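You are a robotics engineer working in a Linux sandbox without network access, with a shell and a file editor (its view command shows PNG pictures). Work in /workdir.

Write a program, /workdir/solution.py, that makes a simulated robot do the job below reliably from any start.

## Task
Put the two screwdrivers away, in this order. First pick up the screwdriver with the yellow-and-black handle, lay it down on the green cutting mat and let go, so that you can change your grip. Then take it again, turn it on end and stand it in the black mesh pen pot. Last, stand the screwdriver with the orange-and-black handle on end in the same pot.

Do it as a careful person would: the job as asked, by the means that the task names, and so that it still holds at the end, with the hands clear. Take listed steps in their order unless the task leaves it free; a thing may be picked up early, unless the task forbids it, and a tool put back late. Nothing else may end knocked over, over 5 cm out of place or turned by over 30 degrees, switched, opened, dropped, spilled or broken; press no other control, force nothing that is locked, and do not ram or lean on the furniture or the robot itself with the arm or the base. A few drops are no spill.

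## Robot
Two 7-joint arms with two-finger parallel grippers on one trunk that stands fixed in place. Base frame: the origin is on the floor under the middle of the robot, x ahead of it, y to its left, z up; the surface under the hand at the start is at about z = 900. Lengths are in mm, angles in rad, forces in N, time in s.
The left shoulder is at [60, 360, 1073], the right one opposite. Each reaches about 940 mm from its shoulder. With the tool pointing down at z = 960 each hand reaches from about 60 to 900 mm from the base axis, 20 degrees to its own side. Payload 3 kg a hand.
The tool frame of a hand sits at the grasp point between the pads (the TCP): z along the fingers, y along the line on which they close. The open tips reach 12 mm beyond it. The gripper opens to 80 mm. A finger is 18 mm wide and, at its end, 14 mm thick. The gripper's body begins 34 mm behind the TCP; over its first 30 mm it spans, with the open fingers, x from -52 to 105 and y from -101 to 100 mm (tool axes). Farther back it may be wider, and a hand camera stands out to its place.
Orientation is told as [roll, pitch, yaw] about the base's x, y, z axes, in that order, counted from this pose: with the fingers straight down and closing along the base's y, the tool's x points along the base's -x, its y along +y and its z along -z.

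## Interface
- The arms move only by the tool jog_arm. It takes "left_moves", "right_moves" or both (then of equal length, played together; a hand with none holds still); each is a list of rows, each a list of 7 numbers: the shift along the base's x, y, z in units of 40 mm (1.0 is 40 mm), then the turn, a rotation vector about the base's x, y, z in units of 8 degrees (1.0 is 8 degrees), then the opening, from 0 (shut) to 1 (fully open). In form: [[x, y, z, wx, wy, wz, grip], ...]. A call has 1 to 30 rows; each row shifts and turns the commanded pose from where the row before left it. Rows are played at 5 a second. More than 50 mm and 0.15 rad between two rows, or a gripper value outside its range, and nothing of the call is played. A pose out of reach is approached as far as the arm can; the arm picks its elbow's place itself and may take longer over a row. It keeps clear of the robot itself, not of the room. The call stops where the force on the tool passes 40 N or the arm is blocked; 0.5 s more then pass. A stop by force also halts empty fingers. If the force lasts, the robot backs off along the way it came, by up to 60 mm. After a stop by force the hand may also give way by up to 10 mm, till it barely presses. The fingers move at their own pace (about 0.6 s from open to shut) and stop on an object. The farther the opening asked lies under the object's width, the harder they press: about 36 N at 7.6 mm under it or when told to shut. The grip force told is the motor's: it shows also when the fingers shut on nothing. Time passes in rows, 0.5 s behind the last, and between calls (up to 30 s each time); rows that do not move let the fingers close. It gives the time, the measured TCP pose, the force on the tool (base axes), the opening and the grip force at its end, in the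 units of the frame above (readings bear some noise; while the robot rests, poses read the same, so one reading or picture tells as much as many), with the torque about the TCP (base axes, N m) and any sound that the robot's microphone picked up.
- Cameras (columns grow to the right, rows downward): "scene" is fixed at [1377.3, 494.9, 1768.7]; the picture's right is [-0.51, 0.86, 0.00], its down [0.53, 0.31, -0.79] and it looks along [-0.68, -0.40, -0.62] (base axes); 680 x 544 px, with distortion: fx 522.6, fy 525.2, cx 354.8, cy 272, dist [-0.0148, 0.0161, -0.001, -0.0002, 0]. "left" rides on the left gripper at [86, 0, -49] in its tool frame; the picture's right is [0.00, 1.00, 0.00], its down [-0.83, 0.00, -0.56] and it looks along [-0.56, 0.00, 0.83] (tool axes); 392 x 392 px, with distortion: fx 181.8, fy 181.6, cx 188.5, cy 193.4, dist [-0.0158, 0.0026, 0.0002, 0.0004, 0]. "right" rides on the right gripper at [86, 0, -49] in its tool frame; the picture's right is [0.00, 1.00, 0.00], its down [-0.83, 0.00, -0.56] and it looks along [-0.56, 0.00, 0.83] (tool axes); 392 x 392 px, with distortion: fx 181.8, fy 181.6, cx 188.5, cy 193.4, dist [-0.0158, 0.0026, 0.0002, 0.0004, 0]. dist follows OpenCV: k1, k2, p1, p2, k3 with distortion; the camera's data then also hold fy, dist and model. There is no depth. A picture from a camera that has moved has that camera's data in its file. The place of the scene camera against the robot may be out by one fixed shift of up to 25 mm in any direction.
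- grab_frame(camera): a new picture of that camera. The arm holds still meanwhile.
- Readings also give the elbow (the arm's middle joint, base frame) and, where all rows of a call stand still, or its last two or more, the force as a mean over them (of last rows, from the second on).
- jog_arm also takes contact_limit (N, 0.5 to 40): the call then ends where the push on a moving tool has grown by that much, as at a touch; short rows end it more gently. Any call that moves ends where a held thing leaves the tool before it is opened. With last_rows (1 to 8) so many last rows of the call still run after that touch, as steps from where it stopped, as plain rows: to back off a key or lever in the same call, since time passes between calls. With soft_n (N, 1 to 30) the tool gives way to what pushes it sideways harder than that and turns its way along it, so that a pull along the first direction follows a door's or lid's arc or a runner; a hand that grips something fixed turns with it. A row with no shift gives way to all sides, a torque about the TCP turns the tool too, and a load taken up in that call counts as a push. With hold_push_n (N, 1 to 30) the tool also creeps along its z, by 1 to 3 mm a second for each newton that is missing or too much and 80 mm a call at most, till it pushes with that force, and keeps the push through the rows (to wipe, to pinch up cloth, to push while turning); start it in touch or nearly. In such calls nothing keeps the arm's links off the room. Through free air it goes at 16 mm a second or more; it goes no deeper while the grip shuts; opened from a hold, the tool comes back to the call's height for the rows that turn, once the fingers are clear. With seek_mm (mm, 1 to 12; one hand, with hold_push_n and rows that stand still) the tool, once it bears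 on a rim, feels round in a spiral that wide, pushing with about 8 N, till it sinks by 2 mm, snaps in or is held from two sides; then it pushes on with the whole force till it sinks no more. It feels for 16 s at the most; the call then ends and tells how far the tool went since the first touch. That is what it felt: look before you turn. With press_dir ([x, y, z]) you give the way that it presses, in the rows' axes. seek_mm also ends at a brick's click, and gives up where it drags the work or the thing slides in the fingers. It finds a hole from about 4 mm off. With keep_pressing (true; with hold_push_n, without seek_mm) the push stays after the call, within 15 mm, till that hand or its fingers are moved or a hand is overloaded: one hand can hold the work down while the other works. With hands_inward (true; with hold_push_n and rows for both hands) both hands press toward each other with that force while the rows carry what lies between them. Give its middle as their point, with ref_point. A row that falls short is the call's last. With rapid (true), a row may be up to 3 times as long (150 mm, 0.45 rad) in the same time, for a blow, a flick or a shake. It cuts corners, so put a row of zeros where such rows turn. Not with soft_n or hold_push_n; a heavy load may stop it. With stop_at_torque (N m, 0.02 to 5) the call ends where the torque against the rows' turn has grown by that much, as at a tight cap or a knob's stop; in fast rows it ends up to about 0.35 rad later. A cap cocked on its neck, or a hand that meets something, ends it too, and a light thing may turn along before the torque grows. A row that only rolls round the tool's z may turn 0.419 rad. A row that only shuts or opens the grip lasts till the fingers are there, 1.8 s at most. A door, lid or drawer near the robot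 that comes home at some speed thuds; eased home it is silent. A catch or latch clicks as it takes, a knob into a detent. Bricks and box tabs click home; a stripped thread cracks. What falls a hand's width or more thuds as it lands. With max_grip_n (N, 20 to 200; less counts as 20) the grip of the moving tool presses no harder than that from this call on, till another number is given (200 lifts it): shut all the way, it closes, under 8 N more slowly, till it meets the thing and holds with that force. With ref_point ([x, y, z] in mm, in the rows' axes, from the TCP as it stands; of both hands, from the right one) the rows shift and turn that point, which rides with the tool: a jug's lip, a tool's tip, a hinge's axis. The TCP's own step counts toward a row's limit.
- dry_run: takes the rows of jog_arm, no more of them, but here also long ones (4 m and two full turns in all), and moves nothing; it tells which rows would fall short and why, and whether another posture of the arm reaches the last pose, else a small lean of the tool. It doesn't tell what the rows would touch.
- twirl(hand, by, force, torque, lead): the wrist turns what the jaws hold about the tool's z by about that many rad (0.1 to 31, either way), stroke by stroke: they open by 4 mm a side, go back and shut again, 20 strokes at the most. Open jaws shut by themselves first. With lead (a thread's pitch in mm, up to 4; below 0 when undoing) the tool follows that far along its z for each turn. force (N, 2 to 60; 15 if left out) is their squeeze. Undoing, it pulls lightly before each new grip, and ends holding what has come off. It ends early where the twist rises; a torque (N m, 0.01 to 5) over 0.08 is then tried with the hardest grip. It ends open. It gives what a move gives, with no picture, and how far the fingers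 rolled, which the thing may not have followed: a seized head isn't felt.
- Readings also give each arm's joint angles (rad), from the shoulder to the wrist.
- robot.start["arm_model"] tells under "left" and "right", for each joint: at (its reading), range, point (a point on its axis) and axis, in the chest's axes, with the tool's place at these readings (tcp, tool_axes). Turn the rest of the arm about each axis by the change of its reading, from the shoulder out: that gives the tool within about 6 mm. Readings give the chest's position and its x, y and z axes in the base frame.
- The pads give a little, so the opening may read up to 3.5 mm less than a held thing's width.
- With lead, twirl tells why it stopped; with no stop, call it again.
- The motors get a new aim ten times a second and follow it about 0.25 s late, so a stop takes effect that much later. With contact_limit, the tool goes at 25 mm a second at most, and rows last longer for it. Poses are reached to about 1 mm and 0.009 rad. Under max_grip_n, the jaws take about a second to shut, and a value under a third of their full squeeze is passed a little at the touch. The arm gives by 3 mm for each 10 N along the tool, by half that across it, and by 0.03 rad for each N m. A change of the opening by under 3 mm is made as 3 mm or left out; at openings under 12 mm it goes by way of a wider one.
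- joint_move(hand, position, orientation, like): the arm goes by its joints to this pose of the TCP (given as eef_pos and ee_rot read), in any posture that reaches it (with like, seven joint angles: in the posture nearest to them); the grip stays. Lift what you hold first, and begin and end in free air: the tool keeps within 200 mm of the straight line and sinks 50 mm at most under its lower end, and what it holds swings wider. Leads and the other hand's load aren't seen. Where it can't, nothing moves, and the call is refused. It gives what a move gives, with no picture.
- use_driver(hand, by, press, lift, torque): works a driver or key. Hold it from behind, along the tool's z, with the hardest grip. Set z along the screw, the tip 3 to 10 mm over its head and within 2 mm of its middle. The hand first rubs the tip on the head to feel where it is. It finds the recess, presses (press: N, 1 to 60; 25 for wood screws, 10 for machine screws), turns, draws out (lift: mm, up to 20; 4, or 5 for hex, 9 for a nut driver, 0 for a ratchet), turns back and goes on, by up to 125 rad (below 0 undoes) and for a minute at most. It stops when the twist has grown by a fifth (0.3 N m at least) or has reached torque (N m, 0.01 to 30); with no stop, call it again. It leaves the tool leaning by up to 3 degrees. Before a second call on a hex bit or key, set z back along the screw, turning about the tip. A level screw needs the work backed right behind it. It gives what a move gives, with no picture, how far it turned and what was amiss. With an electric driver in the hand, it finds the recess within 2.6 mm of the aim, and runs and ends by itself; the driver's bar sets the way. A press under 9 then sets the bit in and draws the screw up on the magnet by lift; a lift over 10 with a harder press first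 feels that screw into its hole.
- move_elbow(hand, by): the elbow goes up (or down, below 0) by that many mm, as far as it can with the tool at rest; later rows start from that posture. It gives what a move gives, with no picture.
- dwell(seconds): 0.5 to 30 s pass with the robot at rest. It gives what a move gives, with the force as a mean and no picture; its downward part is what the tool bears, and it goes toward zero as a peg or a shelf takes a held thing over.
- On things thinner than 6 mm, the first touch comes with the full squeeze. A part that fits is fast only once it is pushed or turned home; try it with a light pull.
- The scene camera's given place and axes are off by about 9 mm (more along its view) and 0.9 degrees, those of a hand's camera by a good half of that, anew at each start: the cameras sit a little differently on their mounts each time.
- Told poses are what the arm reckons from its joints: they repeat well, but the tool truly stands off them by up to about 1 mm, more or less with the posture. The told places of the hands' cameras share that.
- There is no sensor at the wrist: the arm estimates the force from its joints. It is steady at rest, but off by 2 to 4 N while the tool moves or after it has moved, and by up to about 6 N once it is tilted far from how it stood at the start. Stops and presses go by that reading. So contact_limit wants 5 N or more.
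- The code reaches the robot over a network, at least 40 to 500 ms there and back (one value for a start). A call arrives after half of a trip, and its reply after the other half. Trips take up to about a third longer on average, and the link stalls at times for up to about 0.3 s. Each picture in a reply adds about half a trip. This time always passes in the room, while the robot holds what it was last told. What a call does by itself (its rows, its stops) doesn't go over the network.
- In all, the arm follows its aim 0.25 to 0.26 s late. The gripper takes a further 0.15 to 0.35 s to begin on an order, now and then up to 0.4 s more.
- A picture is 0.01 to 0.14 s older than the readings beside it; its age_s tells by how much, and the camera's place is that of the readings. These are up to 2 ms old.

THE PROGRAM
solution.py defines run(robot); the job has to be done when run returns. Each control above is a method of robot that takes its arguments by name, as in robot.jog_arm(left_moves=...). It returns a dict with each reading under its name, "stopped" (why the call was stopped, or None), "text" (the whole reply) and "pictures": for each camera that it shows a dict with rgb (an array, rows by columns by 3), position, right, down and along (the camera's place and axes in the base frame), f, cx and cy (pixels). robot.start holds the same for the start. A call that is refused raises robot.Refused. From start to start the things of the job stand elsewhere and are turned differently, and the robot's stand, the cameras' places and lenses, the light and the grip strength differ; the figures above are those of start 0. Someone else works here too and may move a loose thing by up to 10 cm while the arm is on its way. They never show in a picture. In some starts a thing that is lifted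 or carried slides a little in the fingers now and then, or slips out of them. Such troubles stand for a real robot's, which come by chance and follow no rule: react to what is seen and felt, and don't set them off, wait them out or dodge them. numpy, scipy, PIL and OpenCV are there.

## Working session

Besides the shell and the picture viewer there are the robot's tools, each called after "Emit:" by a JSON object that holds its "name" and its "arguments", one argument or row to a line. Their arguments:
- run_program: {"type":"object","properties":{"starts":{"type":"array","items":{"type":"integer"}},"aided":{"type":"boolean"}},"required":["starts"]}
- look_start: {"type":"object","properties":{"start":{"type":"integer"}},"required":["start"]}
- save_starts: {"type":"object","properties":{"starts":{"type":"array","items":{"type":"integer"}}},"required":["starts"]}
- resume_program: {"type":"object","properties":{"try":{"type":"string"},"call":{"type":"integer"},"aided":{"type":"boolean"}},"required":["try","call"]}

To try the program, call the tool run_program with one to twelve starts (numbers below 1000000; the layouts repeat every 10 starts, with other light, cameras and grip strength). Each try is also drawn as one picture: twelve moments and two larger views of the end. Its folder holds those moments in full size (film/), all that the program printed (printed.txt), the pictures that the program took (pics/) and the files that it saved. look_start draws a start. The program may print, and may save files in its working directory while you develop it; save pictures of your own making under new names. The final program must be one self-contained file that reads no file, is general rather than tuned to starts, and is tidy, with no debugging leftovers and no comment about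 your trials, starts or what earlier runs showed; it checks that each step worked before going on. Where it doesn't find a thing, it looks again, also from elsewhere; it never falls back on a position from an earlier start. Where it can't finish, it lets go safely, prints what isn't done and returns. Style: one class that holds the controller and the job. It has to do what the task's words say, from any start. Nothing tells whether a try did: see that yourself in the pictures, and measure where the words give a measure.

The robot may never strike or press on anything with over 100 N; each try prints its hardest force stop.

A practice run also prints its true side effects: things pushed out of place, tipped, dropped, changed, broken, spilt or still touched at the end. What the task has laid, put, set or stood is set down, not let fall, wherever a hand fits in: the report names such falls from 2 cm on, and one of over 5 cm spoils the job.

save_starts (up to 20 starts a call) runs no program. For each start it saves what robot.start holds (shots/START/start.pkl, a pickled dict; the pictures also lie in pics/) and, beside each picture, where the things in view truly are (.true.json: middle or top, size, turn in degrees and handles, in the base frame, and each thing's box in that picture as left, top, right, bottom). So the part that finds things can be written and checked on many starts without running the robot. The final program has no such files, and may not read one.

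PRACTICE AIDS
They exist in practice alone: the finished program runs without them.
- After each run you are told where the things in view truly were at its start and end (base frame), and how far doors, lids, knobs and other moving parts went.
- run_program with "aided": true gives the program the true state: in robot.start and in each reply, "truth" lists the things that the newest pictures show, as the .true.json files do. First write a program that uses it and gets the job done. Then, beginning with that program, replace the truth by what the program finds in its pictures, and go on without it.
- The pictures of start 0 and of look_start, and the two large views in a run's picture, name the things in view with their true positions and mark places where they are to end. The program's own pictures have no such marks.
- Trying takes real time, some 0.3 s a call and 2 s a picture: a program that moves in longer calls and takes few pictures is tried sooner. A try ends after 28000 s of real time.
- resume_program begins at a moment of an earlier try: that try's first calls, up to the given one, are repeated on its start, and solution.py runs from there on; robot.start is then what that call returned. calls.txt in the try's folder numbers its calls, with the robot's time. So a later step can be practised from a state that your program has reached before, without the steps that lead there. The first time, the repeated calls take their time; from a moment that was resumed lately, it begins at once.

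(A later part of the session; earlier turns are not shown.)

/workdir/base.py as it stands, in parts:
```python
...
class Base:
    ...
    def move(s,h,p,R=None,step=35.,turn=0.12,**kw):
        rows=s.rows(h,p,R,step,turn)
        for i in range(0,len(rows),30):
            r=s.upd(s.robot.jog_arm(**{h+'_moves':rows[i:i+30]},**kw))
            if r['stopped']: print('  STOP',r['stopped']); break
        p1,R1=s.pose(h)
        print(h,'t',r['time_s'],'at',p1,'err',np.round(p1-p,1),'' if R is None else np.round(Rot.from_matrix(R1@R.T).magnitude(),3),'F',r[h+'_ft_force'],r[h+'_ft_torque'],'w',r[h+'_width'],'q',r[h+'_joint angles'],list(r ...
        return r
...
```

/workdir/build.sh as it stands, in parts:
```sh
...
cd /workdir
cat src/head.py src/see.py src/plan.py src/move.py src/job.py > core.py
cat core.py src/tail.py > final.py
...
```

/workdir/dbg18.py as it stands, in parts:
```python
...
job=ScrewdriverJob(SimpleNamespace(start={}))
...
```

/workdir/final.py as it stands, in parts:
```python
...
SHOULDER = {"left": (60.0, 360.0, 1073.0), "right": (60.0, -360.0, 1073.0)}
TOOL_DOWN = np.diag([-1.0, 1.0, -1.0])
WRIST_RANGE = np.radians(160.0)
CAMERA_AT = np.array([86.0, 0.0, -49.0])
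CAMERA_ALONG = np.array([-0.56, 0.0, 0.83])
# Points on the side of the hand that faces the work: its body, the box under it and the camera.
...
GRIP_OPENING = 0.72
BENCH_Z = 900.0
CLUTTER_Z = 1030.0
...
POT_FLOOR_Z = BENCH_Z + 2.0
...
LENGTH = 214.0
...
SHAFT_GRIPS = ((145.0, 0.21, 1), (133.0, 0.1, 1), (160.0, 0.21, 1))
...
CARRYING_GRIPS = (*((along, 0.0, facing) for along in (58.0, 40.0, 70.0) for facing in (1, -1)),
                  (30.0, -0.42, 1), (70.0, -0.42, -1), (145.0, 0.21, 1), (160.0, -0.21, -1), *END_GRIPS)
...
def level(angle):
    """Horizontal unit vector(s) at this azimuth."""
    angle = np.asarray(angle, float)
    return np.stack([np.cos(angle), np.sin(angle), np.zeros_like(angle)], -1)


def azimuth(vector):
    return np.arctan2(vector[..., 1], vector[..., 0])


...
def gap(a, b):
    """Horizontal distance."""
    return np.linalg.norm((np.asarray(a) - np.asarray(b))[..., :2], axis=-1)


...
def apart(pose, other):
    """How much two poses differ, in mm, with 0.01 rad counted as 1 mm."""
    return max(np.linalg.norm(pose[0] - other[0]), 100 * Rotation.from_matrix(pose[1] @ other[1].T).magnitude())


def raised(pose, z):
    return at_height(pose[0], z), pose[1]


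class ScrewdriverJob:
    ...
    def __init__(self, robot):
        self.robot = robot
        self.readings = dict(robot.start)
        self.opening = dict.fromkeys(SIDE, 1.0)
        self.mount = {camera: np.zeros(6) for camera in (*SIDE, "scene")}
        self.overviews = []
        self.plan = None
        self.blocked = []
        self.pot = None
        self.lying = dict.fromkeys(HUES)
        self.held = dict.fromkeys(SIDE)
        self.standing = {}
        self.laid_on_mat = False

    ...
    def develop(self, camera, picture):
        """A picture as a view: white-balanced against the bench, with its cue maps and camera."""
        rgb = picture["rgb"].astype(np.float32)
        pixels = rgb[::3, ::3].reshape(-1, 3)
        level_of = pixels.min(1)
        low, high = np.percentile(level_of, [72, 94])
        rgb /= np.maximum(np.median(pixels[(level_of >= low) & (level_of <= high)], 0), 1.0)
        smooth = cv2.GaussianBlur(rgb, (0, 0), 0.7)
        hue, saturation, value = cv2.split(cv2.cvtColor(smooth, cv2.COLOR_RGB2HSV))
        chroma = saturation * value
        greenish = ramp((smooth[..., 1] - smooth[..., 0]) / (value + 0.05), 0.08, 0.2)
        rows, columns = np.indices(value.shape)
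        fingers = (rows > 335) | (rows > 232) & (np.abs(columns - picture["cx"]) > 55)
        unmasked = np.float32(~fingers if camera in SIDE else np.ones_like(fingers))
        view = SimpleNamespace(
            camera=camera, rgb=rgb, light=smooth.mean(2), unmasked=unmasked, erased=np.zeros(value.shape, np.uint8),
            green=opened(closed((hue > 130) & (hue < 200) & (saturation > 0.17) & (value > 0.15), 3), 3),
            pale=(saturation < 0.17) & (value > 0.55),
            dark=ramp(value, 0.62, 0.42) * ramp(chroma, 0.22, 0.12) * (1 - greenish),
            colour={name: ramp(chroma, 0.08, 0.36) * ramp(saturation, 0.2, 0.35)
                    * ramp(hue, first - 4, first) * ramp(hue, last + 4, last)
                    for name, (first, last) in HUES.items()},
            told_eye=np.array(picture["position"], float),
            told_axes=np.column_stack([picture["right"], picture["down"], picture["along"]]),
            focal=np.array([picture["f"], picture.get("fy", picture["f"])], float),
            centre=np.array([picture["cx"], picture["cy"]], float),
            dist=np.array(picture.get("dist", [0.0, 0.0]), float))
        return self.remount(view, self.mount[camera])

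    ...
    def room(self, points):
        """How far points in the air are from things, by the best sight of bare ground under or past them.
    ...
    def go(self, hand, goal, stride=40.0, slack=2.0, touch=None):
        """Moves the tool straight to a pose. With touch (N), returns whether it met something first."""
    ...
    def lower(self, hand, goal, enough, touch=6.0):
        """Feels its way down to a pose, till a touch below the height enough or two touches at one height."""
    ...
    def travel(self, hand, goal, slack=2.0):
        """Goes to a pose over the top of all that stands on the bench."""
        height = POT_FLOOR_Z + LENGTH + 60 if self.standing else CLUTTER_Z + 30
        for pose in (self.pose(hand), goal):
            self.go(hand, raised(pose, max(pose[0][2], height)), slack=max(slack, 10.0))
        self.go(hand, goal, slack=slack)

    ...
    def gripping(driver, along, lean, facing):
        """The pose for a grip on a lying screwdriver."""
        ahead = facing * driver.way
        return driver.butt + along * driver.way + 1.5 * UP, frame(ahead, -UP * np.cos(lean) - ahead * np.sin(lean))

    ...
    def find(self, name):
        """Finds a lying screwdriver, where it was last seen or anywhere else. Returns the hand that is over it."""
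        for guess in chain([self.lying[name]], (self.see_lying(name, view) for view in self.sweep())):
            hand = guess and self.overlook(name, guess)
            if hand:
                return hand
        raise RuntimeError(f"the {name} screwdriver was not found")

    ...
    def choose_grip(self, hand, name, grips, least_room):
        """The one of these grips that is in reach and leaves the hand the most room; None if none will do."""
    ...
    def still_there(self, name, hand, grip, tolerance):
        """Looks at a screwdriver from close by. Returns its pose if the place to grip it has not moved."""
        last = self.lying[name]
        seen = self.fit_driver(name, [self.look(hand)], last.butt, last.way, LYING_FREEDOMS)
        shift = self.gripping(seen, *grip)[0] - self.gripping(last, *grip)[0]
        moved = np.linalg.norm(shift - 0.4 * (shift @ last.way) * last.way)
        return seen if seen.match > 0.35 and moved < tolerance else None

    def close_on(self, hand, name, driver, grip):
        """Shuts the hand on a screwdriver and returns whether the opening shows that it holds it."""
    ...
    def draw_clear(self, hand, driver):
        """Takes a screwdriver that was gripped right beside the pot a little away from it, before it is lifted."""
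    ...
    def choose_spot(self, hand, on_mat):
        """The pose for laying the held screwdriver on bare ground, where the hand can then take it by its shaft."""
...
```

```bash
cd /workdir && cat src/plan.py src/move.py
```

```text
    # ------------------------------------------------------------------ the plan of the bench

    @staticmethod
    def erase(view, driver):
        """Marks the screwdriver that is being worked on in a view, so that the plan takes its place as bare."""
        along = np.arange(0, LENGTH + 5, 5)
        for pixel, depth, radius in zip(*project(view, driver.butt + along[:, None] * driver.way),
                                        np.where(along < LENGTH / 2, 25, 12)):
            cv2.circle(view.erased, tuple(map(int, pixel)), int(radius * view.focal[0] / max(depth, 80)), 1, -1)

    def draw_plan(self):
        """Works out from the overviews where the mat is, what is bare and where there is room above."""
        views, cells = list(self.overviews), plan_points(BENCH_Z)
        sights = [project(view, cells) for view in views]
        distances = np.array([np.where((depth > 50) & (sample(view.unmasked, pixels) > 0.99),
                                       np.linalg.norm(cells - view.eye, axis=-1), np.inf)
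                              for view, (pixels, depth) in zip(views, sights)])

        def from_nearest(masks):
            values = np.array([sample(np.float32(mask), pixels) for mask, (pixels, _) in zip(masks, sights)])
            return (np.take_along_axis(values, distances.argmin(0)[None], 0)[0] > 0.5) & np.isfinite(distances.min(0))

        green = from_nearest(view.green for view in views)
        _, labels, stats, _ = cv2.connectedComponentsWithStats(np.uint8(green))
        mat = np.uint8(green & (stats[labels, cv2.CC_STAT_AREA] > 300)) | (self.plan.mat if self.plan else 0)
        if mat.any():
            cv2.fillConvexPoly(mat, cv2.convexHull(cv2.findNonZero(mat)), 1)
        floors = [hit(view, np.moveaxis(np.indices(view.light.shape)[::-1], 0, -1), BENCH_Z) for view in views]
        grounds = []
        for view, floor in zip(views, floors):
            near_mat, within_mat = (on_plan(inset(mat) > cells_in, floor) > 0.5 for cells_in in (-4, 3))
            even = cv2.morphologyEx(view.light, cv2.MORPH_GRADIENT, np.ones((3, 3))) < 0.13
            grounds.append(np.where(near_mat, closed(view.green | view.erased | view.pale & ~within_mat, 5),
                                    closed(opened(view.pale & even, 3) | view.erased, 3)))
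        bare = from_nearest(grounds)
        bench = inset(bare) > 6
        edge = PLAN_CORNER[0] + PLAN_CELL * (np.median(bench.argmax(0)[bench.any(0)]) - 6)
        for view, floor, ground in zip(views, floors, grounds):
            view.room = inset(closed(ground | (floor[..., 0] < edge + 25), 3) * view.unmasked)
        self.plan = SimpleNamespace(
            views=views, edge=edge, mat=mat, bare=PLAN_CELL * inset(bare & (cells[..., 0] > edge + 30)),
            bare_mat=PLAN_CELL * inset(mat * from_nearest(view.green | view.erased for view in views)))

    def room(self, points):
        """How far points in the air are from things, by the best sight of bare ground under or past them.

        Near the pot the room falls off steeply.
        """
        room = np.where(points[..., 2] > CLUTTER_Z, 200.0, np.maximum(on_plan(self.plan.bare + 50, points) - 50, -50.0))
        for view in self.plan.views:
            pixels, depth = project(view, points)
            seen = sample(view.room, pixels, -50.0) * depth / view.focal[0]
            room = np.where(depth > 50, np.maximum(room, seen), room)
        top = POT_FLOOR_Z + LENGTH + 10 if self.standing else POT_RIM_Z + 10
        return np.where(points[..., 2] < top, np.minimum(room, 4 * (gap(points, self.pot) - POT_RADIUS - 18)), room)

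    def at_rest(self, point):
        """This place at the height of the axis of a screwdriver that lies there."""
        on_mat = on_plan(self.plan.mat, point) > 0.5
        return at_height(point, BENCH_Z + MAT_THICKNESS * on_mat + HANDLE_RADIUS)

    # ------------------------------------------------------------------ moving

    def pose(self, hand):
        return (np.array(self.readings[f"{hand}_eef_pos"], float),
                Rotation.from_euler("xyz", self.readings[f"{hand}_ee_rot"]).as_matrix() @ TOOL_DOWN)

    @staticmethod
    def easy_yaw(hand, position):
        """The tool's yaw at which the wrist is in the middle of its range."""
        return azimuth(position - SHOULDER[hand]) - SIDE[hand] * np.pi / 4

    def attitude(self, hand, pose):
        """A pose's tilt (a rotation vector) with its yaw, counted within the wrist's range, added as z."""
        turned = pose[1] @ TOOL_DOWN
        _, _, z, w = Rotation.from_matrix(turned).as_quat()
        middle = self.easy_yaw(hand, pose[0])
        yaw = middle + wrap(2 * np.arctan2(z, w) - middle)
        return at_height(Rotation.from_matrix(turn(-yaw * UP) @ turned).as_rotvec(), yaw)

    def wrist_room(self, hand, pose):
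        """How far the wrist is from the end of its range at a pose."""
        return WRIST_RANGE - abs(self.attitude(hand, pose)[2] - self.easy_yaw(hand, pose[0]))

    def path(self, hand, start, goal, stride=40.0, swing=0.13):
        """Poses along a straight way, turning in the sense that the wrist can."""
        first, last = self.attitude(hand, start), self.attitude(hand, goal)
        angle = gap(first, last) + abs(last[2] - first[2])
        count = int(max(np.linalg.norm(goal[0] - start[0]) / stride, angle / swing)) + 1
        return [(position, turn(attitude * UP) @ turn(attitude * [1, 1, 0]) @ TOOL_DOWN) for position, attitude
                in zip(np.linspace(start[0], goal[0], count + 1), np.linspace(first, last, count + 1))][1:]

    def rows(self, hand, poses):
        return {f"{hand}_moves": [
            [*map(float, (end[0] - start[0]) / 40.0),
             *map(float, Rotation.from_matrix(end[1] @ start[1].T).as_rotvec() / np.radians(8.0)), self.opening[hand]]
            for start, end in zip([self.pose(hand)] + poses, poses)]}

    def reachable(self, hand, *goals):
        poses = [self.pose(hand)]
        for goal in goals:
            poses += self.path(hand, poses[-1], goal, stride=250.0, swing=0.8)
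        return "every row is in reach" in self.robot.dry_run(**self.rows(hand, poses[1:31]))["text"]

    def jog(self, hand, poses, **options):
        """Plays poses as rows and returns why the robot stopped early, if it did."""
        self.readings.update(self.robot.jog_arm(**self.rows(hand, poses), **options))
        held, stopped = self.held[hand], self.readings["stopped"]
        if held and self.readings[f"{hand}_grasp_force"] < 8:
            self.readings.update(self.robot.dwell(seconds=1.0))
        if held and self.readings[f"{hand}_width"] < 2.5:
            self.forget_held(hand)
            raise RuntimeError(f"the {held.name} screwdriver slipped out of the fingers")
        return stopped

    def go(self, hand, goal, stride=40.0, slack=2.0, touch=None):
        """Moves the tool straight to a pose. With touch (N), returns whether it met something first."""
        options = {"contact_limit": touch} if touch else {}
        for _ in range(5):
            if apart(self.pose(hand), goal) < slack:
                return False
            stopped = self.jog(hand, self.path(hand, self.pose(hand), goal, stride)[:30], **options)
            if stopped and touch:
                return True
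            if stopped:
                raise RuntimeError(f"the {hand} arm was {stopped}")
        if apart(self.pose(hand), goal) > slack + 3:
            raise RuntimeError(f"the {hand} arm cannot reach {np.round(goal[0])}")
        return False

    def lower(self, hand, goal, enough, touch=6.0):
        """Feels its way down to a pose, till a touch below the height enough or two touches at one height."""
        height = np.inf
        while self.go(hand, goal, stride=4.5, slack=1.5, touch=touch):
            last, height = height, self.pose(hand)[0][2]
            if height < enough or height > last - 1.5:
                break
        return self.pose(hand)[0][2] < enough

    def travel(self, hand, goal, slack=2.0):
        """Goes to a pose over the top of all that stands on the bench."""
        height = POT_FLOOR_Z + LENGTH + 60 if self.standing else CLUTTER_Z + 30
        for pose in (self.pose(hand), goal):
            self.go(hand, raised(pose, max(pose[0][2], height)), slack=max(slack, 10.0))
        self.go(hand, goal, slack=slack)

    def park(self, hand):
        """Draws an empty hand back to its side and unwinds the upper arm if its ways have twisted it."""
        place, joints = [380.0, SIDE[hand] * 500.0, 1250.0], f"{hand}_joint angles"
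        self.travel(hand, (np.array(place), TOOL_DOWN), slack=20.0)
        if abs(self.readings[joints][2] - self.robot.start[joints][2]) > 0.8:
            with suppress(self.robot.Refused):
                self.readings.update(self.robot.joint_move(
                    hand=hand, position=place, orientation=[0.0, 0.0, 0.0], like=list(self.robot.start[joints])))

    def set_opening(self, hand, opening):
        self.opening[hand] = opening
        self.jog(hand, [self.pose(hand)])
        return self.readings[f"{hand}_width"]

    @staticmethod
    def looking_down(eye, top_azimuth):
        """The tool's pose that points its camera straight down from eye."""
        axes = frame(level(top_azimuth), -UP) @ frame(EX, CAMERA_ALONG).T
        return eye - axes @ CAMERA_AT, axes

    def watching_pot(self, hand):
        """The pose from which a hand sees the pot and what the other hand holds over it."""
        toward = level(-SIDE[hand] * np.radians(105.0))
        return self.pot - 200 * toward + 210 * UP, frame(UP, toward - 0.21 * UP)

    @staticmethod
    def gripping(driver, along, lean, facing):
        """The pose for a grip on a lying screwdriver."""
        ahead = facing * driver.way
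        return driver.butt + along * driver.way + 1.5 * UP, frame(ahead, -UP * np.cos(lean) - ahead * np.sin(lean))

    @staticmethod
    def placing(held, butt, way, back):
        """The pose that puts the held screwdriver there, with the wrist on the side back."""
        axes = frame(back, way) @ frame(-UP, held.way).T
        return butt - axes @ held.butt, axes

    def forget_held(self, hand):
        """Takes it that the held screwdriver now lies below where it was."""
        held, self.held[hand] = self.held[hand], None
        position, axes = self.pose(hand)
        self.lying[held.name] = SimpleNamespace(
            butt=self.at_rest(position + axes @ held.butt), way=level(azimuth(axes @ held.way)))
```

```bash
cd /workdir && cat src/job.py; cat src/tail.py src/dev.py; cat harness_end.py; cat dbg18.py
```

```text
    # ------------------------------------------------------------------ finding things

    def sweep(self):
        """Yields new views of the bench: from above with each free hand, from the room, then from more places."""
        places = [(True, 300.0), None, (False, 300.0), (True, 80.0), (False, 40.0), (True, 560.0), (False, 560.0)]
        for place in places:
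            if place is None:
                yield self.look("scene")
                continue
            for hand in SIDE:
                if not self.held[hand]:
                    near, y = place[0], SIDE[hand] * place[1]
                    self.park(OTHER[hand])
                    self.travel(hand, self.looking_down(np.array([470.0, y, 1330.0]), np.pi) if near
                                else (np.array([640.0, y, 1220.0]), TOOL_DOWN), slack=40.0)
                    yield self.look(hand, overview=True)

    def find_pot(self, views):
        pot = next(filter(None, map(self.see_pot, views)), None)
        if not pot:
            raise RuntimeError("the pot was not found")
        self.pot = pot.foot

    def watch_pot(self, hand):
        """Looks at the pot from the hand's side, notes where it stands and returns the view."""
        if apart(self.pose(hand), self.watching_pot(hand)) > 25:
            self.travel(hand, self.watching_pot(hand), slack=20.0)
        view = self.look(hand)
        self.find_pot([view])
        return view

    def over_pot(self, hand, top):
        """A pose in reach from which a hand looks down on the pot, with the picture's top at this azimuth."""
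        toward = unit(at_height(SHOULDER[hand] - self.pot, 0.0))
        poses = [self.looking_down(self.pot + 300 * UP + shift * toward, top) for shift in (0, 40, 80, 120)]
        return next((pose for pose in poses if self.reachable(hand, pose)), poses[-1])

    def calibrate(self, hand):
        """Finds how a hand's camera sits on its mount, by looking at the pot from three sides."""
        for _ in range(3):
            self.park(OTHER[hand])
            views, feet = [], []
            for top in (125.0, -115.0, None):
                self.travel(hand, self.over_pot(hand, SIDE[hand] * np.radians(top)) if top
                            else self.watching_pot(hand), slack=30.0)
                views.append(self.look(hand, overview=True))
                pot = self.see_pot(views[-1], free_height=True)
                if not pot:
                    self.find_pot(self.sweep())
                    break
                feet.append(pot.foot)
                self.pot = at_height(pot.foot, BENCH_Z)
            else:
                mount, foot, miss = self.solve_mount(views, feet)
                if miss < 2.5:
                    self.mount[hand], self.pot = mount, foot
                    for view in self.overviews:
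                        self.remount(view, self.mount[view.camera])
                    return
        raise RuntimeError(f"the {hand} camera's sightings of the pot do not agree")

    def survey(self):
        """Looks the bench over, finds the pot and the screwdrivers and calibrates both hands' cameras."""
        sweep = self.sweep()
        views = [next(sweep), next(sweep)]
        self.find_pot(chain(views, sweep))
        for hand in ("right", "left"):
            self.calibrate(hand)
        self.draw_plan()
        for name in HUES:
            fits = filter(None, (self.see_lying(name, view) for view in self.overviews))
            self.lying[name] = max(fits, key=lambda fit: fit.match + fit.black, default=None)

    def away_from_pot(self, driver):
        """The way from the pot to the nearest point of a lying screwdriver, and the distance."""
        nearest = driver.butt + np.clip((self.pot - driver.butt) @ driver.way, 0.0, LENGTH) * driver.way
        return level(azimuth(nearest - self.pot)), gap(nearest, self.pot)

    def overlook(self, name, guess):
        """Looks down on where a screwdriver should lie. Returns the hand over it, or None if it isn't seen."""
        for _ in range(3):
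            middle = guess.butt + LENGTH / 2 * guess.way
            hand = "left" if middle[1] > 0 else "right"
            above = at_height(middle, BENCH_Z + 220)
            if gap(middle, self.pot) < 130:
                above += 25 * UP + 40 * self.away_from_pot(guess)[0]
            poses = [(above, self.gripping(guess, LENGTH / 2, 0.0, facing)[1]) for facing in (1, -1)]
            self.park(OTHER[hand])
            self.travel(hand, poses[0] if self.wrist_room(hand, poses[0]) > 0 else poses[1], slack=25.0)
            view = self.look(hand, overview=True)
            self.lying[name] = seen = self.see_lying(name, view)
            pot = self.see_pot(view)
            if pot and gap(pot.foot, self.pot) > 15:
                self.pot = pot.foot
            if not seen:
                return None
            self.erase(view, seen)
            self.draw_plan()
            if gap(seen.butt, guess.butt) < 40 and seen.way @ guess.way > 0.9:
                return hand
            guess = seen
        return None

    def find(self, name):
        """Finds a lying screwdriver, where it was last seen or anywhere else. Returns the hand that is over it."""
        for guess in chain([self.lying[name]], (self.see_lying(name, view) for view in self.sweep())):
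            hand = guess and self.overlook(name, guess)
            if hand:
                return hand
        raise RuntimeError(f"the {name} screwdriver was not found")

    # ------------------------------------------------------------------ picking up and laying down

    def choose_grip(self, hand, name, grips, least_room):
        """The one of these grips that is in reach and leaves the hand the most room; None if none will do."""
        rated = []
        for rank, grip in enumerate(grips):
            pose = self.gripping(self.lying[name], *grip)
            face, fingers = (pose[0] + points @ pose[1].T for points in (HAND_FACE, FINGERS))
            if (self.wrist_room(hand, pose) > 0 and gap(face, self.pot).min() > POT_RADIUS + 4
                    and all(apart(pose, blocked) > 10 for blocked in self.blocked)):
                room = min(self.room(face).min(), 3 * self.room(fingers).min() - 40, 15.0)
                rated.append((room - 2 * rank, grip, pose))
        for room, grip, pose in sorted(rated, key=lambda option: -option[0]):
            if room > least_room and self.reachable(hand, raised(pose, pose[0][2] + 80), pose):
                return grip
        return None

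    def still_there(self, name, hand, grip, tolerance):
        """Looks at a screwdriver from close by. Returns its pose if the place to grip it has not moved."""
        last = self.lying[name]
        seen = self.fit_driver(name, [self.look(hand)], last.butt, last.way, LYING_FREEDOMS)
        shift = self.gripping(seen, *grip)[0] - self.gripping(last, *grip)[0]
        moved = np.linalg.norm(shift - 0.4 * (shift @ last.way) * last.way)
        return seen if seen.match > 0.35 and moved < tolerance else None

    def close_on(self, hand, name, driver, grip):
        """Shuts the hand on a screwdriver and returns whether the opening shows that it holds it."""
        width, along = self.set_opening(hand, 0.0), grip[0]
        if not (3.0 < width < 9.0 if along > NECK_AT else 22.0 < width < 40.0):
            self.set_opening(hand, GRIP_OPENING)
            return False
        position, axes = self.pose(hand)
        way = unit(axes.T @ driver.way * [1, 0, 1])
        gripped = axes.T @ (driver.butt + along * driver.way - position) * [1, 0, 1]
        self.held[hand] = SimpleNamespace(name=name, butt=gripped - along * way, way=way, grip=grip)
        return True

    def draw_clear(self, hand, driver):
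        """Takes a screwdriver that was gripped right beside the pot a little away from it, before it is lifted."""
        (position, axes), (away, distance) = self.pose(hand), self.away_from_pot(driver)
        if distance < POT_RADIUS + 30:
            away = unit(away + level(azimuth(position - self.pot)))
            axis = driver.butt + np.linspace(0, LENGTH, 9)[:, None] * driver.way + 10 * UP
            shift = 40.0 if self.room(axis + 40 * away).min() > 12 and axis[:, 0].min() > self.plan.edge + 40 else 12.0
            self.go(hand, (position + shift * away + 10 * UP, axes), stride=8.0)

    def pick_up(self, name, to_stand):
        """Grips a lying screwdriver, with a shaft grip if it is to stand and there is room. Returns the hand."""
        for _ in range(5):
            hand = self.find(name)
            grip = (to_stand and self.choose_grip(hand, name, SHAFT_GRIPS, -25.0)
                    or self.choose_grip(hand, name, CARRYING_GRIPS, -np.inf))
            if not grip:
                raise RuntimeError(f"there is no room for the hand at the {name} screwdriver")
            pose = self.gripping(self.lying[name], *grip)
            if gap(pose[0], self.pot) < 200 or apart(self.pose(hand), (self.pose(hand)[0], pose[1])) > 50:
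                self.travel(hand, raised(pose, BENCH_Z + 220), slack=5.0)
            self.opening[hand] = GRIP_OPENING
            self.go(hand, raised(pose, pose[0][2] + 80), stride=25.0)
            seen = self.still_there(name, hand, grip, 15.0)
            if not seen:
                continue
            self.lying[name] = seen
            pose = self.gripping(seen, *grip)
            self.go(hand, raised(pose, pose[0][2] + 70), stride=25.0)
            if not self.lower(hand, pose, pose[0][2] + 4):
                self.blocked.append(pose)
            elif self.still_there(name, hand, grip, 10.0) and self.close_on(hand, name, seen, grip):
                self.draw_clear(hand, seen)
                return hand
        raise RuntimeError(f"the {name} screwdriver could not be gripped")

    def choose_spot(self, hand, on_mat):
        """The pose for laying the held screwdriver on bare ground, where the hand can then take it by its shaft."""
        held, here = self.held[hand], self.pose(hand)[0]
        ground = self.plan.bare_mat if on_mat else self.plan.bare
        room = self.room(plan_points(BENCH_Z + 50))
        cells = plan_points(BENCH_Z + HANDLE_RADIUS)
        butts = cells[::2, ::2][(ground[::2, ::2] > 14) & (SIDE[hand] * cells[::2, ::2, 1] > -60)]
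        along, radius = np.arange(0.0, LENGTH + 10, 20.0), np.repeat([20.0, 8.0], 6)
        spots = []
        for way in level(np.radians(np.arange(0, 360, 15))):
            margin = (on_plan(ground, butts[:, None] + along[:, None] * way) - radius).min(1, initial=np.inf)
            places, margin = butts[margin > 0], margin[margin > 0]
            poses = [self.placing(held, STILL, way, UP),
                     self.gripping(SimpleNamespace(butt=STILL, way=way), *SHAFT_GRIPS[0])]
            score = np.minimum(2 * margin, 30.0)
            for offset, axes in poses:
                positions = places + offset
                strain = np.abs(wrap(azimuth(-axes[:, 0]) - self.easy_yaw(hand, positions)))
                score = np.min([score, on_plan(room, positions[:, None] + HAND_FACE @ axes.T).min(1),
                                on_plan(self.plan.bare, positions[:, None] + FINGERS @ axes.T).min(1) * 2 - 10,
                                200 * (WRIST_RANGE - 0.1 - strain), SIDE[hand] * positions[:, 1] - 20,
                                (gap(positions, SHOULDER[hand]) - 240) / 2, (780 - gap(positions, SHOULDER[hand])) / 2,
                                *(2 * gap(positions, blocked[0]) - 110 for blocked in self.blocked)], axis=0)
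            swing = abs(self.attitude(hand, (here, poses[0][1]))[2] - self.attitude(hand, self.pose(hand))[2])
            score -= 0.01 * gap(places + poses[0][0], here) + 0.5 * swing
            if len(places):
                spots.append((score.max(), places[score.argmax()], way))
        for score, butt, way in sorted(spots, key=lambda spot: -spot[0])[:8]:
            spot = SimpleNamespace(butt=at_height(butt, self.at_rest(butt + NECK_AT / 2 * way)[2]), way=way)
            pose, next_grip = self.placing(held, spot.butt, way, UP), self.gripping(spot, *SHAFT_GRIPS[0])
            if score > -45 and self.reachable(hand, raised(pose, CLUTTER_Z), pose, next_grip):
                return pose
        raise RuntimeError("no bare place was found to lay the screwdriver on")

    def route_cost(self, hand, route):
        """How long a route with the held screwdriver is, counted more where things are near.

        It is infinite where the hand or the screwdriver has no room, or the screwdriver nears the bench's edge.
        """
        held = self.held[hand]
        along = np.r_[BALANCE_AT, np.linspace(0, LENGTH, 9)]
        body = np.vstack([held.butt + along[:, None] * held.way, STILL, HAND_FACE])
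        needed = np.r_[np.where(along < LENGTH / 2, 24.0, 10.0), 24.0, np.full(len(HAND_FACE), -20.0)]
        poses = chain(route[:1], *(self.path(hand, *leg, stride=25.0, swing=0.17) for leg in zip(route, route[1:])))
        points = np.array([position + body @ axes.T for position, axes in poses]) - 18 * UP
        balance, spare = points[:, 0, 0], (self.room(points) - needed).min(1)
        nears_edge = balance.min() < min(balance[0] - 5, self.plan.edge + 100)
        if nears_edge or spare.min() < 0 or points[..., 2].min() < BENCH_Z + 25:
            return np.inf
        return np.sum(1 + 6 * ramp(spare, 50.0, 0.0) ** 2 + ramp(balance - self.plan.edge, 200.0, 100.0))

    def best_routes(self, hand, routes):
        """Yields the best few of these routes that are clear and in reach."""
        costs = [self.route_cost(hand, route) for route in routes]
        for index in np.argsort(costs)[:8]:
            if np.isfinite(costs[index]) and self.reachable(hand, *routes[index]):
                yield routes[index]

    def level_route(self, hand, goal):
        """The best route from above the hand to a pose at that pose's height, straight or round a corner; or None."""
        start = raised(self.pose(hand), goal[0][2])
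        corners = grid(self.plan.edge + np.arange(120, 400, 50), SIDE[hand] * np.arange(-40, 600, 60), [goal[0][2]])
        corners = corners[np.argsort(gap(corners, start[0]) + gap(corners, goal[0]))][:30]
        routes = [[start, (corner, before[1]), (corner, after[1]), goal] for corner in corners
                  for before, after in ((goal, goal), (start, start), (start, goal))]
        return next(self.best_routes(hand, [[start, goal]] + routes), None)

    def carry(self, hand, goal):
        """Lifts the held screwdriver and takes it to above a pose, as low as the things on the way allow."""
        routes = (self.level_route(hand, raised(goal, height)) for height in CARRYING_HEIGHTS if height >= goal[0][2])
        highest = [raised(pose, CARRYING_HEIGHTS[-1]) for pose in (self.pose(hand), goal)]
        for pose in next(filter(None, routes), highest):
            self.go(hand, pose, stride=22.0)

    def lay_down(self, hand, on_mat):
        """Lays the held screwdriver on a bare place, lets go and lifts the hand."""
< truncated lines 261-331 >
...meError("there is no room by the pot to turn the screwdriver on end")

    def follow_pot(self, hand):
        """The other hand's view of the pot. If the pot has been moved, the held screwdriver follows it first."""
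        for _ in range(3):
            last, view = self.pot, self.watch_pot(OTHER[hand])
            if gap(self.pot, last) < 30:
                return view
            self.carry(hand, self.beside_pot(hand))
            self.go(hand, self.beside_pot(hand), stride=20.0)
        raise RuntimeError("the pot does not stay in its place")

    def line_up(self, hand, view, offset):
        """Brings the held screwdriver upright over its place in the pot, guided by the other hand's camera."""
        held, way = self.held[hand], unit(UP + 0.015 * unit(offset))
        for attempt in range(8):
            seen = self.see_held(hand, view)
            if seen.match < 0.4:
                raise RuntimeError(f"the {held.name} screwdriver is not seen in the hand")
            position, axes = self.pose(hand)
            held.butt, held.way = axes.T @ (seen.butt - position), axes.T @ seen.way
            over = at_height(self.pot + offset, POT_RIM_Z + 25)
            if max(gap(seen.butt, over), 100 * np.linalg.norm(seen.way - way)) < 1.4 + 0.3 * attempt:
                return
            self.go(hand, self.placing(held, over, way, self.wrist_side(hand)), stride=15.0, slack=0.7)
            view = self.follow_pot(hand)
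        raise RuntimeError(f"the {held.name} screwdriver could not be lined up with the pot")

    def sink(self, hand):
        """Lowers the held screwdriver into the pot. Returns whether it is seen to stand on the pot's floor."""
        held = self.held[hand]
        position, axes = self.pose(hand)
        seated = POT_FLOOR_Z - (axes @ held.butt)[2]
        goal = at_height(position, seated - 10), axes
        if not self.lower(hand, goal, seated + 6) and self.pose(hand)[0][2] < seated + POT_HEIGHT - 15:
            self.lower(hand, goal, seated + 6, touch=9.0)
        seen = self.see_held(hand, self.watch_pot(OTHER[hand]), may_swing=False)
        return seen.match > 0.2 and gap(seen.butt, self.pot) < POT_RADIUS - 5 and seen.butt[2] < POT_FLOOR_Z + 10

    def comes_out(self, hand, over):
        """Draws the held screwdriver up to a pose again, unless the pot is seen to rise with it."""
        stuck = self.pose(hand)
        if stuck[0][2] < over[0][2] - 35:
            self.go(hand, raised(stuck, stuck[0][2] + 20), stride=5.0)
            pot = self.see_pot(self.look(OTHER[hand]), free_height=True)
            if not pot or pot.foot[2] > BENCH_Z + 10:
                self.lower(hand, stuck, stuck[0][2] + 5)
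                return False
        self.go(hand, over, stride=10.0)
        return True

    def set_in_pot(self, hand):
        """Stands the screwdriver that is held on end in the pot, lets go, backs off and checks."""
        view = self.follow_pot(hand)
        for name, driver in self.standing.items():
            if self.driver_match(name, view, (self.pot + driver.butt)[None], driver.way[None])[0] < 0.9:
                raise RuntimeError(f"the {name} screwdriver has shifted in the pot")
        name, offset = self.held[hand].name, self.place_in_pot(hand)[0]
        for share in (1.0, 0.8, 1.15):
            self.line_up(hand, view, share * offset)
            over = self.pose(hand)
            if self.sink(hand) or not self.comes_out(hand, over):
                break
            view = self.follow_pot(hand)
        else:
            raise RuntimeError(f"the {name} screwdriver did not go down into the pot")
        self.held[hand], self.lying[name] = None, None
        self.standing[name] = SimpleNamespace(butt=offset, way=UP)
        for opening in (0.2, 0.45):
            self.set_opening(hand, opening)
        position, axes = self.pose(hand)
        self.go(hand, (position - 100 * axes[:, 2], axes), stride=15.0, slack=5.0)
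        self.set_opening(hand, 1.0)
        self.check_standing([self.look(hand), self.watch_pot(OTHER[hand])])
        if name not in self.standing:
            raise RuntimeError(f"the {name} screwdriver is not seen in the pot")

    def stand_in_pot(self, name):
        """Stands a lying screwdriver in the pot or, if only a carrying grip fits, lays it where there is room."""
        hand = self.pick_up(name, to_stand=True)
        if self.held[hand].grip in SHAFT_GRIPS:
            self.turn_on_end(hand)
            self.set_in_pot(hand)
        else:
            self.lay_down(hand, on_mat=False)

    def make_room(self, hand):
        """Takes the screwdriver that leans across the pot by its shaft and stands it by the wall."""
        (name, leaning), = self.standing.items()
        driver, back = SimpleNamespace(butt=self.pot + leaning.butt, way=leaning.way), self.wrist_side(hand)
        along, lean, _ = grip = SHAFT_GRIPS[-1]
        way = turn(lean * EY) @ EX
        position, axes = self.placing(SimpleNamespace(butt=-along * way, way=way), driver.butt, driver.way, back)
        self.opening[hand] = 0.45
        self.go(hand, (position - 70 * axes[:, 2], axes), stride=15.0, slack=5.0)
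        self.go(hand, (position, axes), stride=10.0)
        if not self.close_on(hand, name, driver, grip):
            self.go(hand, (position - 100 * axes[:, 2], axes), stride=15.0, slack=5.0)
            raise RuntimeError(f"the {name} screwdriver could not be gripped in the pot")
        self.standing = {}
        for z in (POT_FLOOR_Z + 15, POT_RIM_Z + 25):
            self.go(hand, self.placing(self.held[hand], at_height(self.pot, z), UP, back), stride=8.0)
        self.set_in_pot(hand)

    # ------------------------------------------------------------------ the job

    def stand_back(self):
        """Lays down what a hand still holds and draws both hands back."""
        for hand in sorted(SIDE, key=lambda hand: bool(self.held[hand])):
            if self.held[hand]:
                self.lay_down(hand, on_mat=False)
            if self.opening[hand] < 1.0:
                self.set_opening(hand, 1.0)
            self.park(hand)

    def let_go(self):
        """Lowers what a hand still holds straight down till it rests, and opens the hand."""
        for hand in SIDE:
            with suppress(Exception):
                if self.held[hand]:
                    self.lower(hand, raised(self.pose(hand), BENCH_Z + HANDLE_RADIUS), BENCH_Z + 25)
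            self.held[hand] = None
            with suppress(Exception):
                self.set_opening(hand, 1.0)
                self.park(hand)

    def recover(self):
        """After a setback: empties and clears the hands and sees what is in the pot."""
        try:
            self.stand_back()
        except Exception:
            self.let_go()
        if self.laid_on_mat:
            with suppress(Exception):
                self.look_into_pot()

    def steps_left(self):
        """What is still to do, in order, each as its words and its action."""
        steps = [("look the bench over", self.survey)] if self.plan is None else []
        if not self.laid_on_mat:
            steps.append(("lay the yellow screwdriver on the mat", partial(self.lay_on_mat, "yellow")))
        if len(self.standing) == 1 and self.place_in_pot("left")[1] < -4:
            steps.append(("make room in the pot", partial(self.make_room, "left")))
        return steps + [(f"stand the {name} screwdriver in the pot", partial(self.stand_in_pot, name))
                        for name in HUES if name not in self.standing]

    def run(self):
        self.overviews = [self.develop(hand, self.robot.start["pictures"][hand]) for hand in SIDE]
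        faults = 0
        for _ in range(24):
            try:
                if self.steps_left():
                    self.steps_left()[0][1]()
                if not self.steps_left():
                    self.stand_back()
                    print("Both screwdrivers stand in the pot.")
                    return
            except Exception as setback:
                print(f"Setback: {setback}.")
                self.recover()
                faults += "slipped" not in str(setback)
                if faults == 6:
                    break
        self.let_go()
        print("Not done: " + "; ".join(words for words, _ in self.steps_left()) + ".")


def run(robot):
    ScrewdriverJob(robot).run()


import pickle, time, traceback
TN={'yellow':'flat screwdriver','orange':'cross screwdriver','pot':'pen pot'}
def fmt(x):
    if isinstance(x,SimpleNamespace): return '{'+' '.join(f'{k}={fmt(v)}' for k,v in vars(x).items() if k not in('rgb','light','dark','colour','unmasked','green','pale','erased','room','told_eye','told_axes','focal','centre','dist','axes'))+'}'
    if isinstance(x,np.ndarray): return str(np.round(x,2 if np.abs(x).max(initial=0)<1.1 else 1).tolist()) if x.size<8 and x.ndim<2 else 'arr'
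    if isinstance(x,(float,np.floating)): return f'{x:.2f}'
    if isinstance(x,(tuple,list)): return '('+','.join(fmt(v) for v in x)+')'
    if isinstance(x,dict): return '{'+','.join(f'{k}:{fmt(v)}' for k,v in x.items())+'}'
    return str(x)[:90]
def tr(k,t):
    c=np.array(t['centre'])
    if k=='pot': return f"pot {fmt(c)} tilt {t['tilt']}"
    if c[2]>945: return f"{k} centre {fmt(c)}"
    w=level(np.radians(t['yaw'])); return f"{k} butt {fmt(c-w*(t['size'][0]/2+3))} way {fmt(w)}"
class Spy:
    def __init__(s,robot,log): s.r=robot; s.log=log; s.start=robot.start; s.Refused=robot.Refused; s.n=0; s.k=0; s.T={}; s.t=0
    def __getattr__(s,name):
        def call(**kw):
            r=getattr(s.r,name)(**kw); s.k+=1; s.t=r.get('time_s',s.t)
            if name=='grab_frame':
                s.n+=1; pickle.dump(r,open(f"v{s.n:02d}_{kw['camera']}.pkl",'wb'))
                T={t['name']:t for t in r.get('truth',[])}
                s.log(f"PIC v{s.n:02d} {kw['camera']} call {s.k} "+' '.join(tr(k,T[v]) for k,v in TN.items() if v in T))
            elif name=='jog_arm':
                h='left' if 'left_moves' in kw else 'right'
                s.log(f"  jog {s.k} {h} n{len(kw[h+'_moves'])} {kw.get('contact_limit','')} t {s.t} at {r[h+'_eef_pos']} w {r[h+'_width']} g {r[h+'_grasp_force']} F {r[h+'_ft_force']} q {[round(a,2) for a in r[h+'_joint angles']]} {(r['stopped'] or '')[:110]} {'SOUND '+str(r.get('sound')) if r.get('sound') else ''}")
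            elif name=='joint_move': s.log(f"JOINT_MOVE {kw['hand']} t {s.t} {r[kw['hand']+'_eef_pos']} {r[kw['hand']+'_joint angles']} {r['stopped']}")
            elif name=='dry_run' and 'every row' not in r['text']: s.log('  dry '+r['text'][:300])
            return r
        return call
def run(robot):
    f=open('log.txt','w')
    def log(t): f.write(t+'\n'); f.flush()
    job=ScrewdriverJob(Spy(robot,log))
    def wrap_(name):
        fn=getattr(job,name)
        def w(*a,**k):
            t=time.process_time()
            if name in('turn_on_end',): pickle.dump({k:v for k,v in vars(job).items() if k in('plan','pot','lying','mount','held','standing')},open(f'state_{name}_{job.robot.k}.pkl','wb'))
            try: r=fn(*a,**k)
            except Exception as e:
                log(f'{name} RAISED {e!r}'+('' if isinstance(e,RuntimeError) else traceback.format_exc())); raise
            log(f"{name}({','.join(x for x in a if isinstance(x,str))}) -> {fmt(r)} [{time.process_time()-t:.1f}s]")
            if name in('choose_spot','survey'): pickle.dump({k:v for k,v in vars(job).items() if k in('plan','pot','lying','mount','held')},open(f'state_{name}_{job.robot.k}.pkl','wb'))
            return r
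        setattr(job,name,w)
    for n in ('see_pot','solve_mount','see_lying','see_held','see_standing','still_there','choose_grip','choose_spot','sink','survey','lay_on_mat','stand_in_pot','pick_up','stand_back','line_up','make_room','place_in_pot','comes_out','look_into_pot','turn_on_end','carry','recover','level_route','lay_down'): wrap_(n)
    fd=job.fit_driver
    def fit(name,view,butt,way,fr):
        r=fd(name,view,butt,way,fr); log(f'    fit {name} {fmt(r)}'); return r
    job.fit_driver=fit
    dm=job.driver_match
    def match(name,view,butts,ways):
        r=dm(name,view,butts,ways)
        if len(r)==1: log(f'    match {name} {r[0]:.2f}')
        return r
    job.driver_match=match
    job.run()
s=open('/workdir/solution.py').read()
assert s.endswith("    job.run()\n")
s=s[:-len("    job.run()\n")]+'''
    st={'n':0,'spot':0}; cg=job.choose_grip; cs=job.choose_spot
    def which():
        return int(np.argmin([gap(job.pot,np.array([x,y,0])) for x,y in ((472,27),(424,-36),(438,-86),(391,-111))]))
    def cg2(hand,name,grips,least):
        if name=='orange' and st['spot']<2:
            if grips is SHAFT_GRIPS: return None
            g=cg(hand,name,[END_GRIPS[which()]],least); log(f'INJECT grip {g}')
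            if g: return g
        return cg(hand,name,grips,least)
    def cs2(hand,on_mat):
        held=job.held[hand]
        if held.name=='orange':
            st['spot']+=1
            if st['spot']==1:
                p,lat=((112,59),(88,59),(135,50),(66,60))[which()]; best=[]
                for a in range(0,360,10):
                    for sd in (1,-1):
                        way=level(np.radians(a)); butt=at_height(job.pot-p*way+sd*lat*np.cross(UP,way),BENCH_Z+HANDLE_RADIUS)
                        pose=job.placing(held,butt,way,UP); ax=butt+np.linspace(0,204,8)[:,None]*way
                        face=pose[0]+HAND_FACE@pose[1].T
                        if job.wrist_room(hand,pose)>0.3 and gap(face,job.pot).min()>47 and ax[:,0].min()>job.plan.edge+40 and ax[:,0].max()<job.plan.edge+270:
                            best.append((ax[:,1].mean(),pose))
                for _,pose in sorted(best,key=lambda b:b[0]):
                    if job.reachable(hand,raised(pose,1175),pose): log('INJECT spot'); return pose
        return cs(hand,on_mat)
    job.choose_grip=cg2; job.choose_spot=cs2
    job.run()
'''
open('/workdir/solution.py','w').write(s)
import pickle,glob,numpy as np
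from core import *
from PIL import Image
job=ScrewdriverJob(SimpleNamespace(start={}))
st=pickle.load(open(glob.glob('runs/018_start16/state_survey*')[0],'rb')); job.mount=st['mount']
v=job.develop('left',pickle.load(open('runs/018_start16/v19_left.pkl','rb'))['pictures']['left'])
butt=np.array([801.2,643.8,918.5]); way=unit([-0.22,-0.976,0])
box=np.array([150,270,230,360]); r=job.render(v,butt,way,box); cut=np.s_[270:360,150:230]
print(v.rgb[300,188],v.colour['yellow'][300,188],r[...,0].sum(),v.colour['yellow'][cut].sum())
im=np.hstack([np.clip(v.rgb[cut],0,1),np.dstack([r[...,0],v.colour['yellow'][cut],r[...,1]]),np.dstack([v.dark[cut]]*3)])
Image.fromarray(np.uint8(im*255)).resize((720,270),0).save('view/m.png')
for fr in (LYING_FREEDOMS,[(np.cross(way,UP),STILL)],[(np.cross(way,UP),STILL),(UP,STILL)]):
    f=job.fit_driver('yellow',[v],butt,way,fr); print(np.round(f.butt),round(f.match,2),round(f.black,2))
```

```bash
cd /workdir && sed -n 256,335p src/job.py
```

```text
        for pose in next(filter(None, routes), highest):
            self.go(hand, pose, stride=22.0)

    def lay_down(self, hand, on_mat):
        """Lays the held screwdriver on a bare place, lets go and lifts the hand."""
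        for _ in range(4):
            pose = self.choose_spot(hand, on_mat)
            self.carry(hand, pose)
            self.go(hand, raised(pose, min(self.pose(hand)[0][2], pose[0][2] + 90)), stride=20.0)
            if any(self.lower(hand, raised(pose, pose[0][2] - 5), pose[0][2] + 6, touch) for touch in (6.0, 10.0)):
                break
            self.blocked.append(pose)
        else:
            raise RuntimeError("the screwdriver could not be laid down")
        self.forget_held(hand)
        self.set_opening(hand, GRIP_OPENING)
        self.go(hand, raised(self.pose(hand), BENCH_Z + 120), stride=20.0, slack=5.0)

    def lay_on_mat(self, name):
        self.lay_down(self.pick_up(name, to_stand=False), on_mat=True)
        self.find(name)
        driver = self.lying[name]
        if on_plan(self.plan.mat, driver.butt + np.array([[10.0], [LENGTH - 30]]) * driver.way).min() < 0.5:
            raise RuntimeError(f"the {name} screwdriver does not lie on the mat")
        self.laid_on_mat = True

    # ------------------------------------------------------------------ standing in the pot

    @staticmethod
    def wrist_side(hand):
        """The side of the pot on which a hand is while it holds a screwdriver on end."""
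        return level(SIDE[hand] * np.radians(60.0))

    def place_in_pot(self, hand):
        """Where a butt is to stand, from the pot's axis, and the room that a handle has there.

        The first screwdriver stands by the wall across from where the other hand will come; the
        second as far from the first as can be.
        """
        if not self.standing:
            return -17.0 * self.wrist_side(OTHER[hand]), np.inf
        places = 17.5 * level(np.radians(np.arange(0, 360, 5)))
        along = np.arange(10.0, LENGTH, 10.0)
        radius = np.interp(along, [45, 81, 104, 110], [16, 12.5, 12.5, 3])
        axis = np.array([driver.butt + along[:, None] * driver.way for driver in self.standing.values()])
        room = (gap(places[:, None, None], axis) - radius).min((1, 2)) - HANDLE_RADIUS
        return places[room.argmax()], room.max()

    def check_standing(self, views):
        """Notes which screwdrivers these views, one from each side, show standing in the pot."""
        drivers = {name: self.see_standing(name, views) for name in HUES}
        self.standing = {name: driver for name, driver in drivers.items() if driver}

    def look_into_pot(self):
        self.find_pot(self.sweep())
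        self.check_standing([self.watch_pot(hand) for hand in SIDE])

    def beside_pot(self, hand):
        """The pose in which the held screwdriver is on end beside the pot, its butt higher than the rim."""
        back = self.wrist_side(hand)
        return self.placing(self.held[hand], at_height(self.pot + 105 * back, POT_RIM_Z + 25), UP, back)

    def turn_on_end(self, hand):
        """Carries the held screwdriver to a free place near the pot and, rising from there, turns it on end."""
        upright = self.beside_pot(hand)
        for height in CARRYING_HEIGHTS:
            poses = [(at_height(self.pot + distance * level(SIDE[hand] * np.radians(bearing)), height),
                      self.placing(self.held[hand], STILL, -level(SIDE[hand] * np.radians(heading)), UP)[1])
                     for distance, bearing, heading in product((175, 215), (45, 60, 75, 90, 105), (20, 40, 55))]
            turns = self.best_routes(hand, [[pose, upright] for pose in poses if self.wrist_room(hand, pose) > 0.1])
            route = next(filter(None, (self.level_route(hand, pose) for pose, _ in turns)), None)
            if route:
                for pose in [*route, upright]:
                    self.go(hand, pose, stride=20.0)
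                return
        raise RuntimeError("there is no room by the pot to turn the screwdriver on end")

    def follow_pot(self, hand):
        """The other hand's view of the pot. If the pot has been moved, the held screwdriver follows it first."""
        for _ in range(3):
```

```bash
cd /workdir && rm -rf src_bak4 && cp -r src src_bak4 && cat > patch20.py <<'EOF'
def sub(path, old, new):
    s=open(path).read()
    assert s.count(old)==1, (path, old[:60], s.count(old))
    open(path,'w').write(s.replace(old,new))

sub('src/see.py','''        """A picture as a view: white-balanced against the bench, with its cue maps and camera."""
''','''        """A picture as a view, with its cue maps and camera.

        It is white-balanced against the bench. A camera's colour cast is taken from its first,
        wide picture, since a close one may show little of the bench.
        """
''')
sub('src/see.py','''        rgb /= np.maximum(np.median(pixels[(level_of >= low) & (level_of <= high)], 0), 1.0)
''','''        white = np.maximum(np.median(pixels[(level_of >= low) & (level_of <= high)], 0), 1.0)
        first_white = self.white.setdefault(camera, white)
        rgb /= first_white * max(white[1] / first_white[1], 0.7)
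''')
sub('src/head.py','''        self.overviews = []
''','''        self.white = {}
        self.overviews = []
''')
sub('src/head.py','''        self.blocked = []
''','''        self.blocked = []
        self.failed_grips = []
''')
sub('src/head.py','''WRIST_RANGE = np.radians(160.0)
''','''WRIST_RANGE = np.radians(160.0)
EASY_REACH = 720.0
''')
sub('src/move.py','''        """Goes to a pose over the top of all that stands on the bench."""
        height = POT_FLOOR_Z + LENGTH + 60 if self.standing else CLUTTER_Z + 30
        for pose in (self.pose(hand), goal):
            self.go(hand, raised(pose, max(pose[0][2], height)), slack=max(slack, 10.0))
        self.go(hand, goal, slack=slack)
''','''        """Goes over the top of all that stands on the bench to a pose, or as near to it as is in easy reach."""
        def drawn_in(position, axes):
            excess = max(gap(position, SHOULDER[hand]) - EASY_REACH, 0.0)
            return position - excess * level(azimuth(position - SHOULDER[hand])), axes

        height = POT_FLOOR_Z + LENGTH + 60 if self.standing else CLUTTER_Z + 30
        for pose in (self.pose(hand), goal):
            self.go(hand, drawn_in(*raised(pose, max(pose[0][2], height))), slack=max(slack, 10.0))
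        self.go(hand, drawn_in(*goal), slack=slack)
''')
sub('src/job.py','''                    and all(apart(pose, blocked) > 10 for blocked in self.blocked)):
''','''                    and all(apart(pose, tried) > 10 for tried in self.blocked + self.failed_grips)):
''')
s=open('src/job.py').read()
a=s.index('    def pick_up(self'); b=s.index('    def choose_spot(self')
s=s[:a]+'''    def try_grip(self, hand, name, grip):
        """Goes down to a lying screwdriver, looking twice on the way, and returns whether the hand holds it."""
        pose = self.gripping(self.lying[name], *grip)
        if gap(pose[0], self.pot) < 200 or apart(self.pose(hand), (self.pose(hand)[0], pose[1])) > 50:
            self.travel(hand, raised(pose, BENCH_Z + 220), slack=5.0)
        self.opening[hand] = GRIP_OPENING
        self.go(hand, raised(pose, pose[0][2] + 80), stride=25.0)
        seen = self.still_there(name, hand, grip, 15.0)
        if not seen:
            return False
        self.lying[name] = seen
        pose = self.gripping(seen, *grip)
        above = raised(pose, pose[0][2] + 70)
        self.go(hand, above, stride=25.0)
        if not self.lower(hand, pose, pose[0][2] + 4):
            self.blocked.append(pose)
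        elif self.still_there(name, hand, grip, 10.0) and self.close_on(hand, name, seen, grip):
            return True
        self.go(hand, above, stride=20.0, slack=5.0)
        return False

    def pick_up(self, name, to_stand):
        """Grips a lying screwdriver, with a shaft grip if it is to stand and there is room. Returns the hand."""
        for _ in range(5):
            hand = self.find(name)
            grip = (to_stand and self.choose_grip(hand, name, SHAFT_GRIPS, -25.0)
                    or self.choose_grip(hand, name, CARRYING_GRIPS, -np.inf))
            if not grip:
                self.failed_grips.clear()
                raise RuntimeError(f"there is no room for the hand at the {name} screwdriver")
            self.failed_grips.append(self.gripping(self.lying[name], *grip))
            if self.try_grip(hand, name, grip):
                self.failed_grips.pop()
                self.draw_clear(hand, self.lying[name])
                return hand
        raise RuntimeError(f"the {name} screwdriver could not be gripped")

'''+s[b:]
open('src/job.py','w').write(s)
EOF
python3 patch20.py && ./build.sh && awk 'length>120' final.py; sed -i "s#^v=job.develop('left',pickle.load(open('runs/018_start16/v19#job.develop('left',pickle.load(open('runs/018_start16/v01_left.pkl','rb'))['pictures']['left'])\n&#" dbg18.py; ls runs/018_start16 | head -20; python3 dbg18.py; ls runs | tail -30
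```

```text
calls.txt
film
film.png
log.txt
pics
printed.txt
solution.py
state_choose_spot_33.pkl
state_survey_23.pkl
v01_left.pkl
v02_right.pkl
v03_right.pkl
v04_right.pkl
v05_right.pkl
v06_left.pkl
v07_left.pkl
v08_left.pkl
v09_left.pkl
v100_left.pkl
v101_left.pkl
[0.51349574 0.41827545 0.18494898] 0.89708865 908.7804 821.6769
[799. 637. 918.] 0.81 0.64
[800. 644. 918.] 0.78 0.62
[800. 644. 917.] 0.83 0.72
013_start3
013_start5
014_start100
014_start101
014_start102
014_start103
014_start104
014_start105
014_start106
014_start107
014_start108
014_start109
015_start1098
015_start1209
015_start210
015_start321
015_start432
015_start543
015_start654
015_start765
015_start876
015_start987
016_start432
017_start432
018_start10
018_start13
018_start16
018_start27
019_start16
019_start27
```

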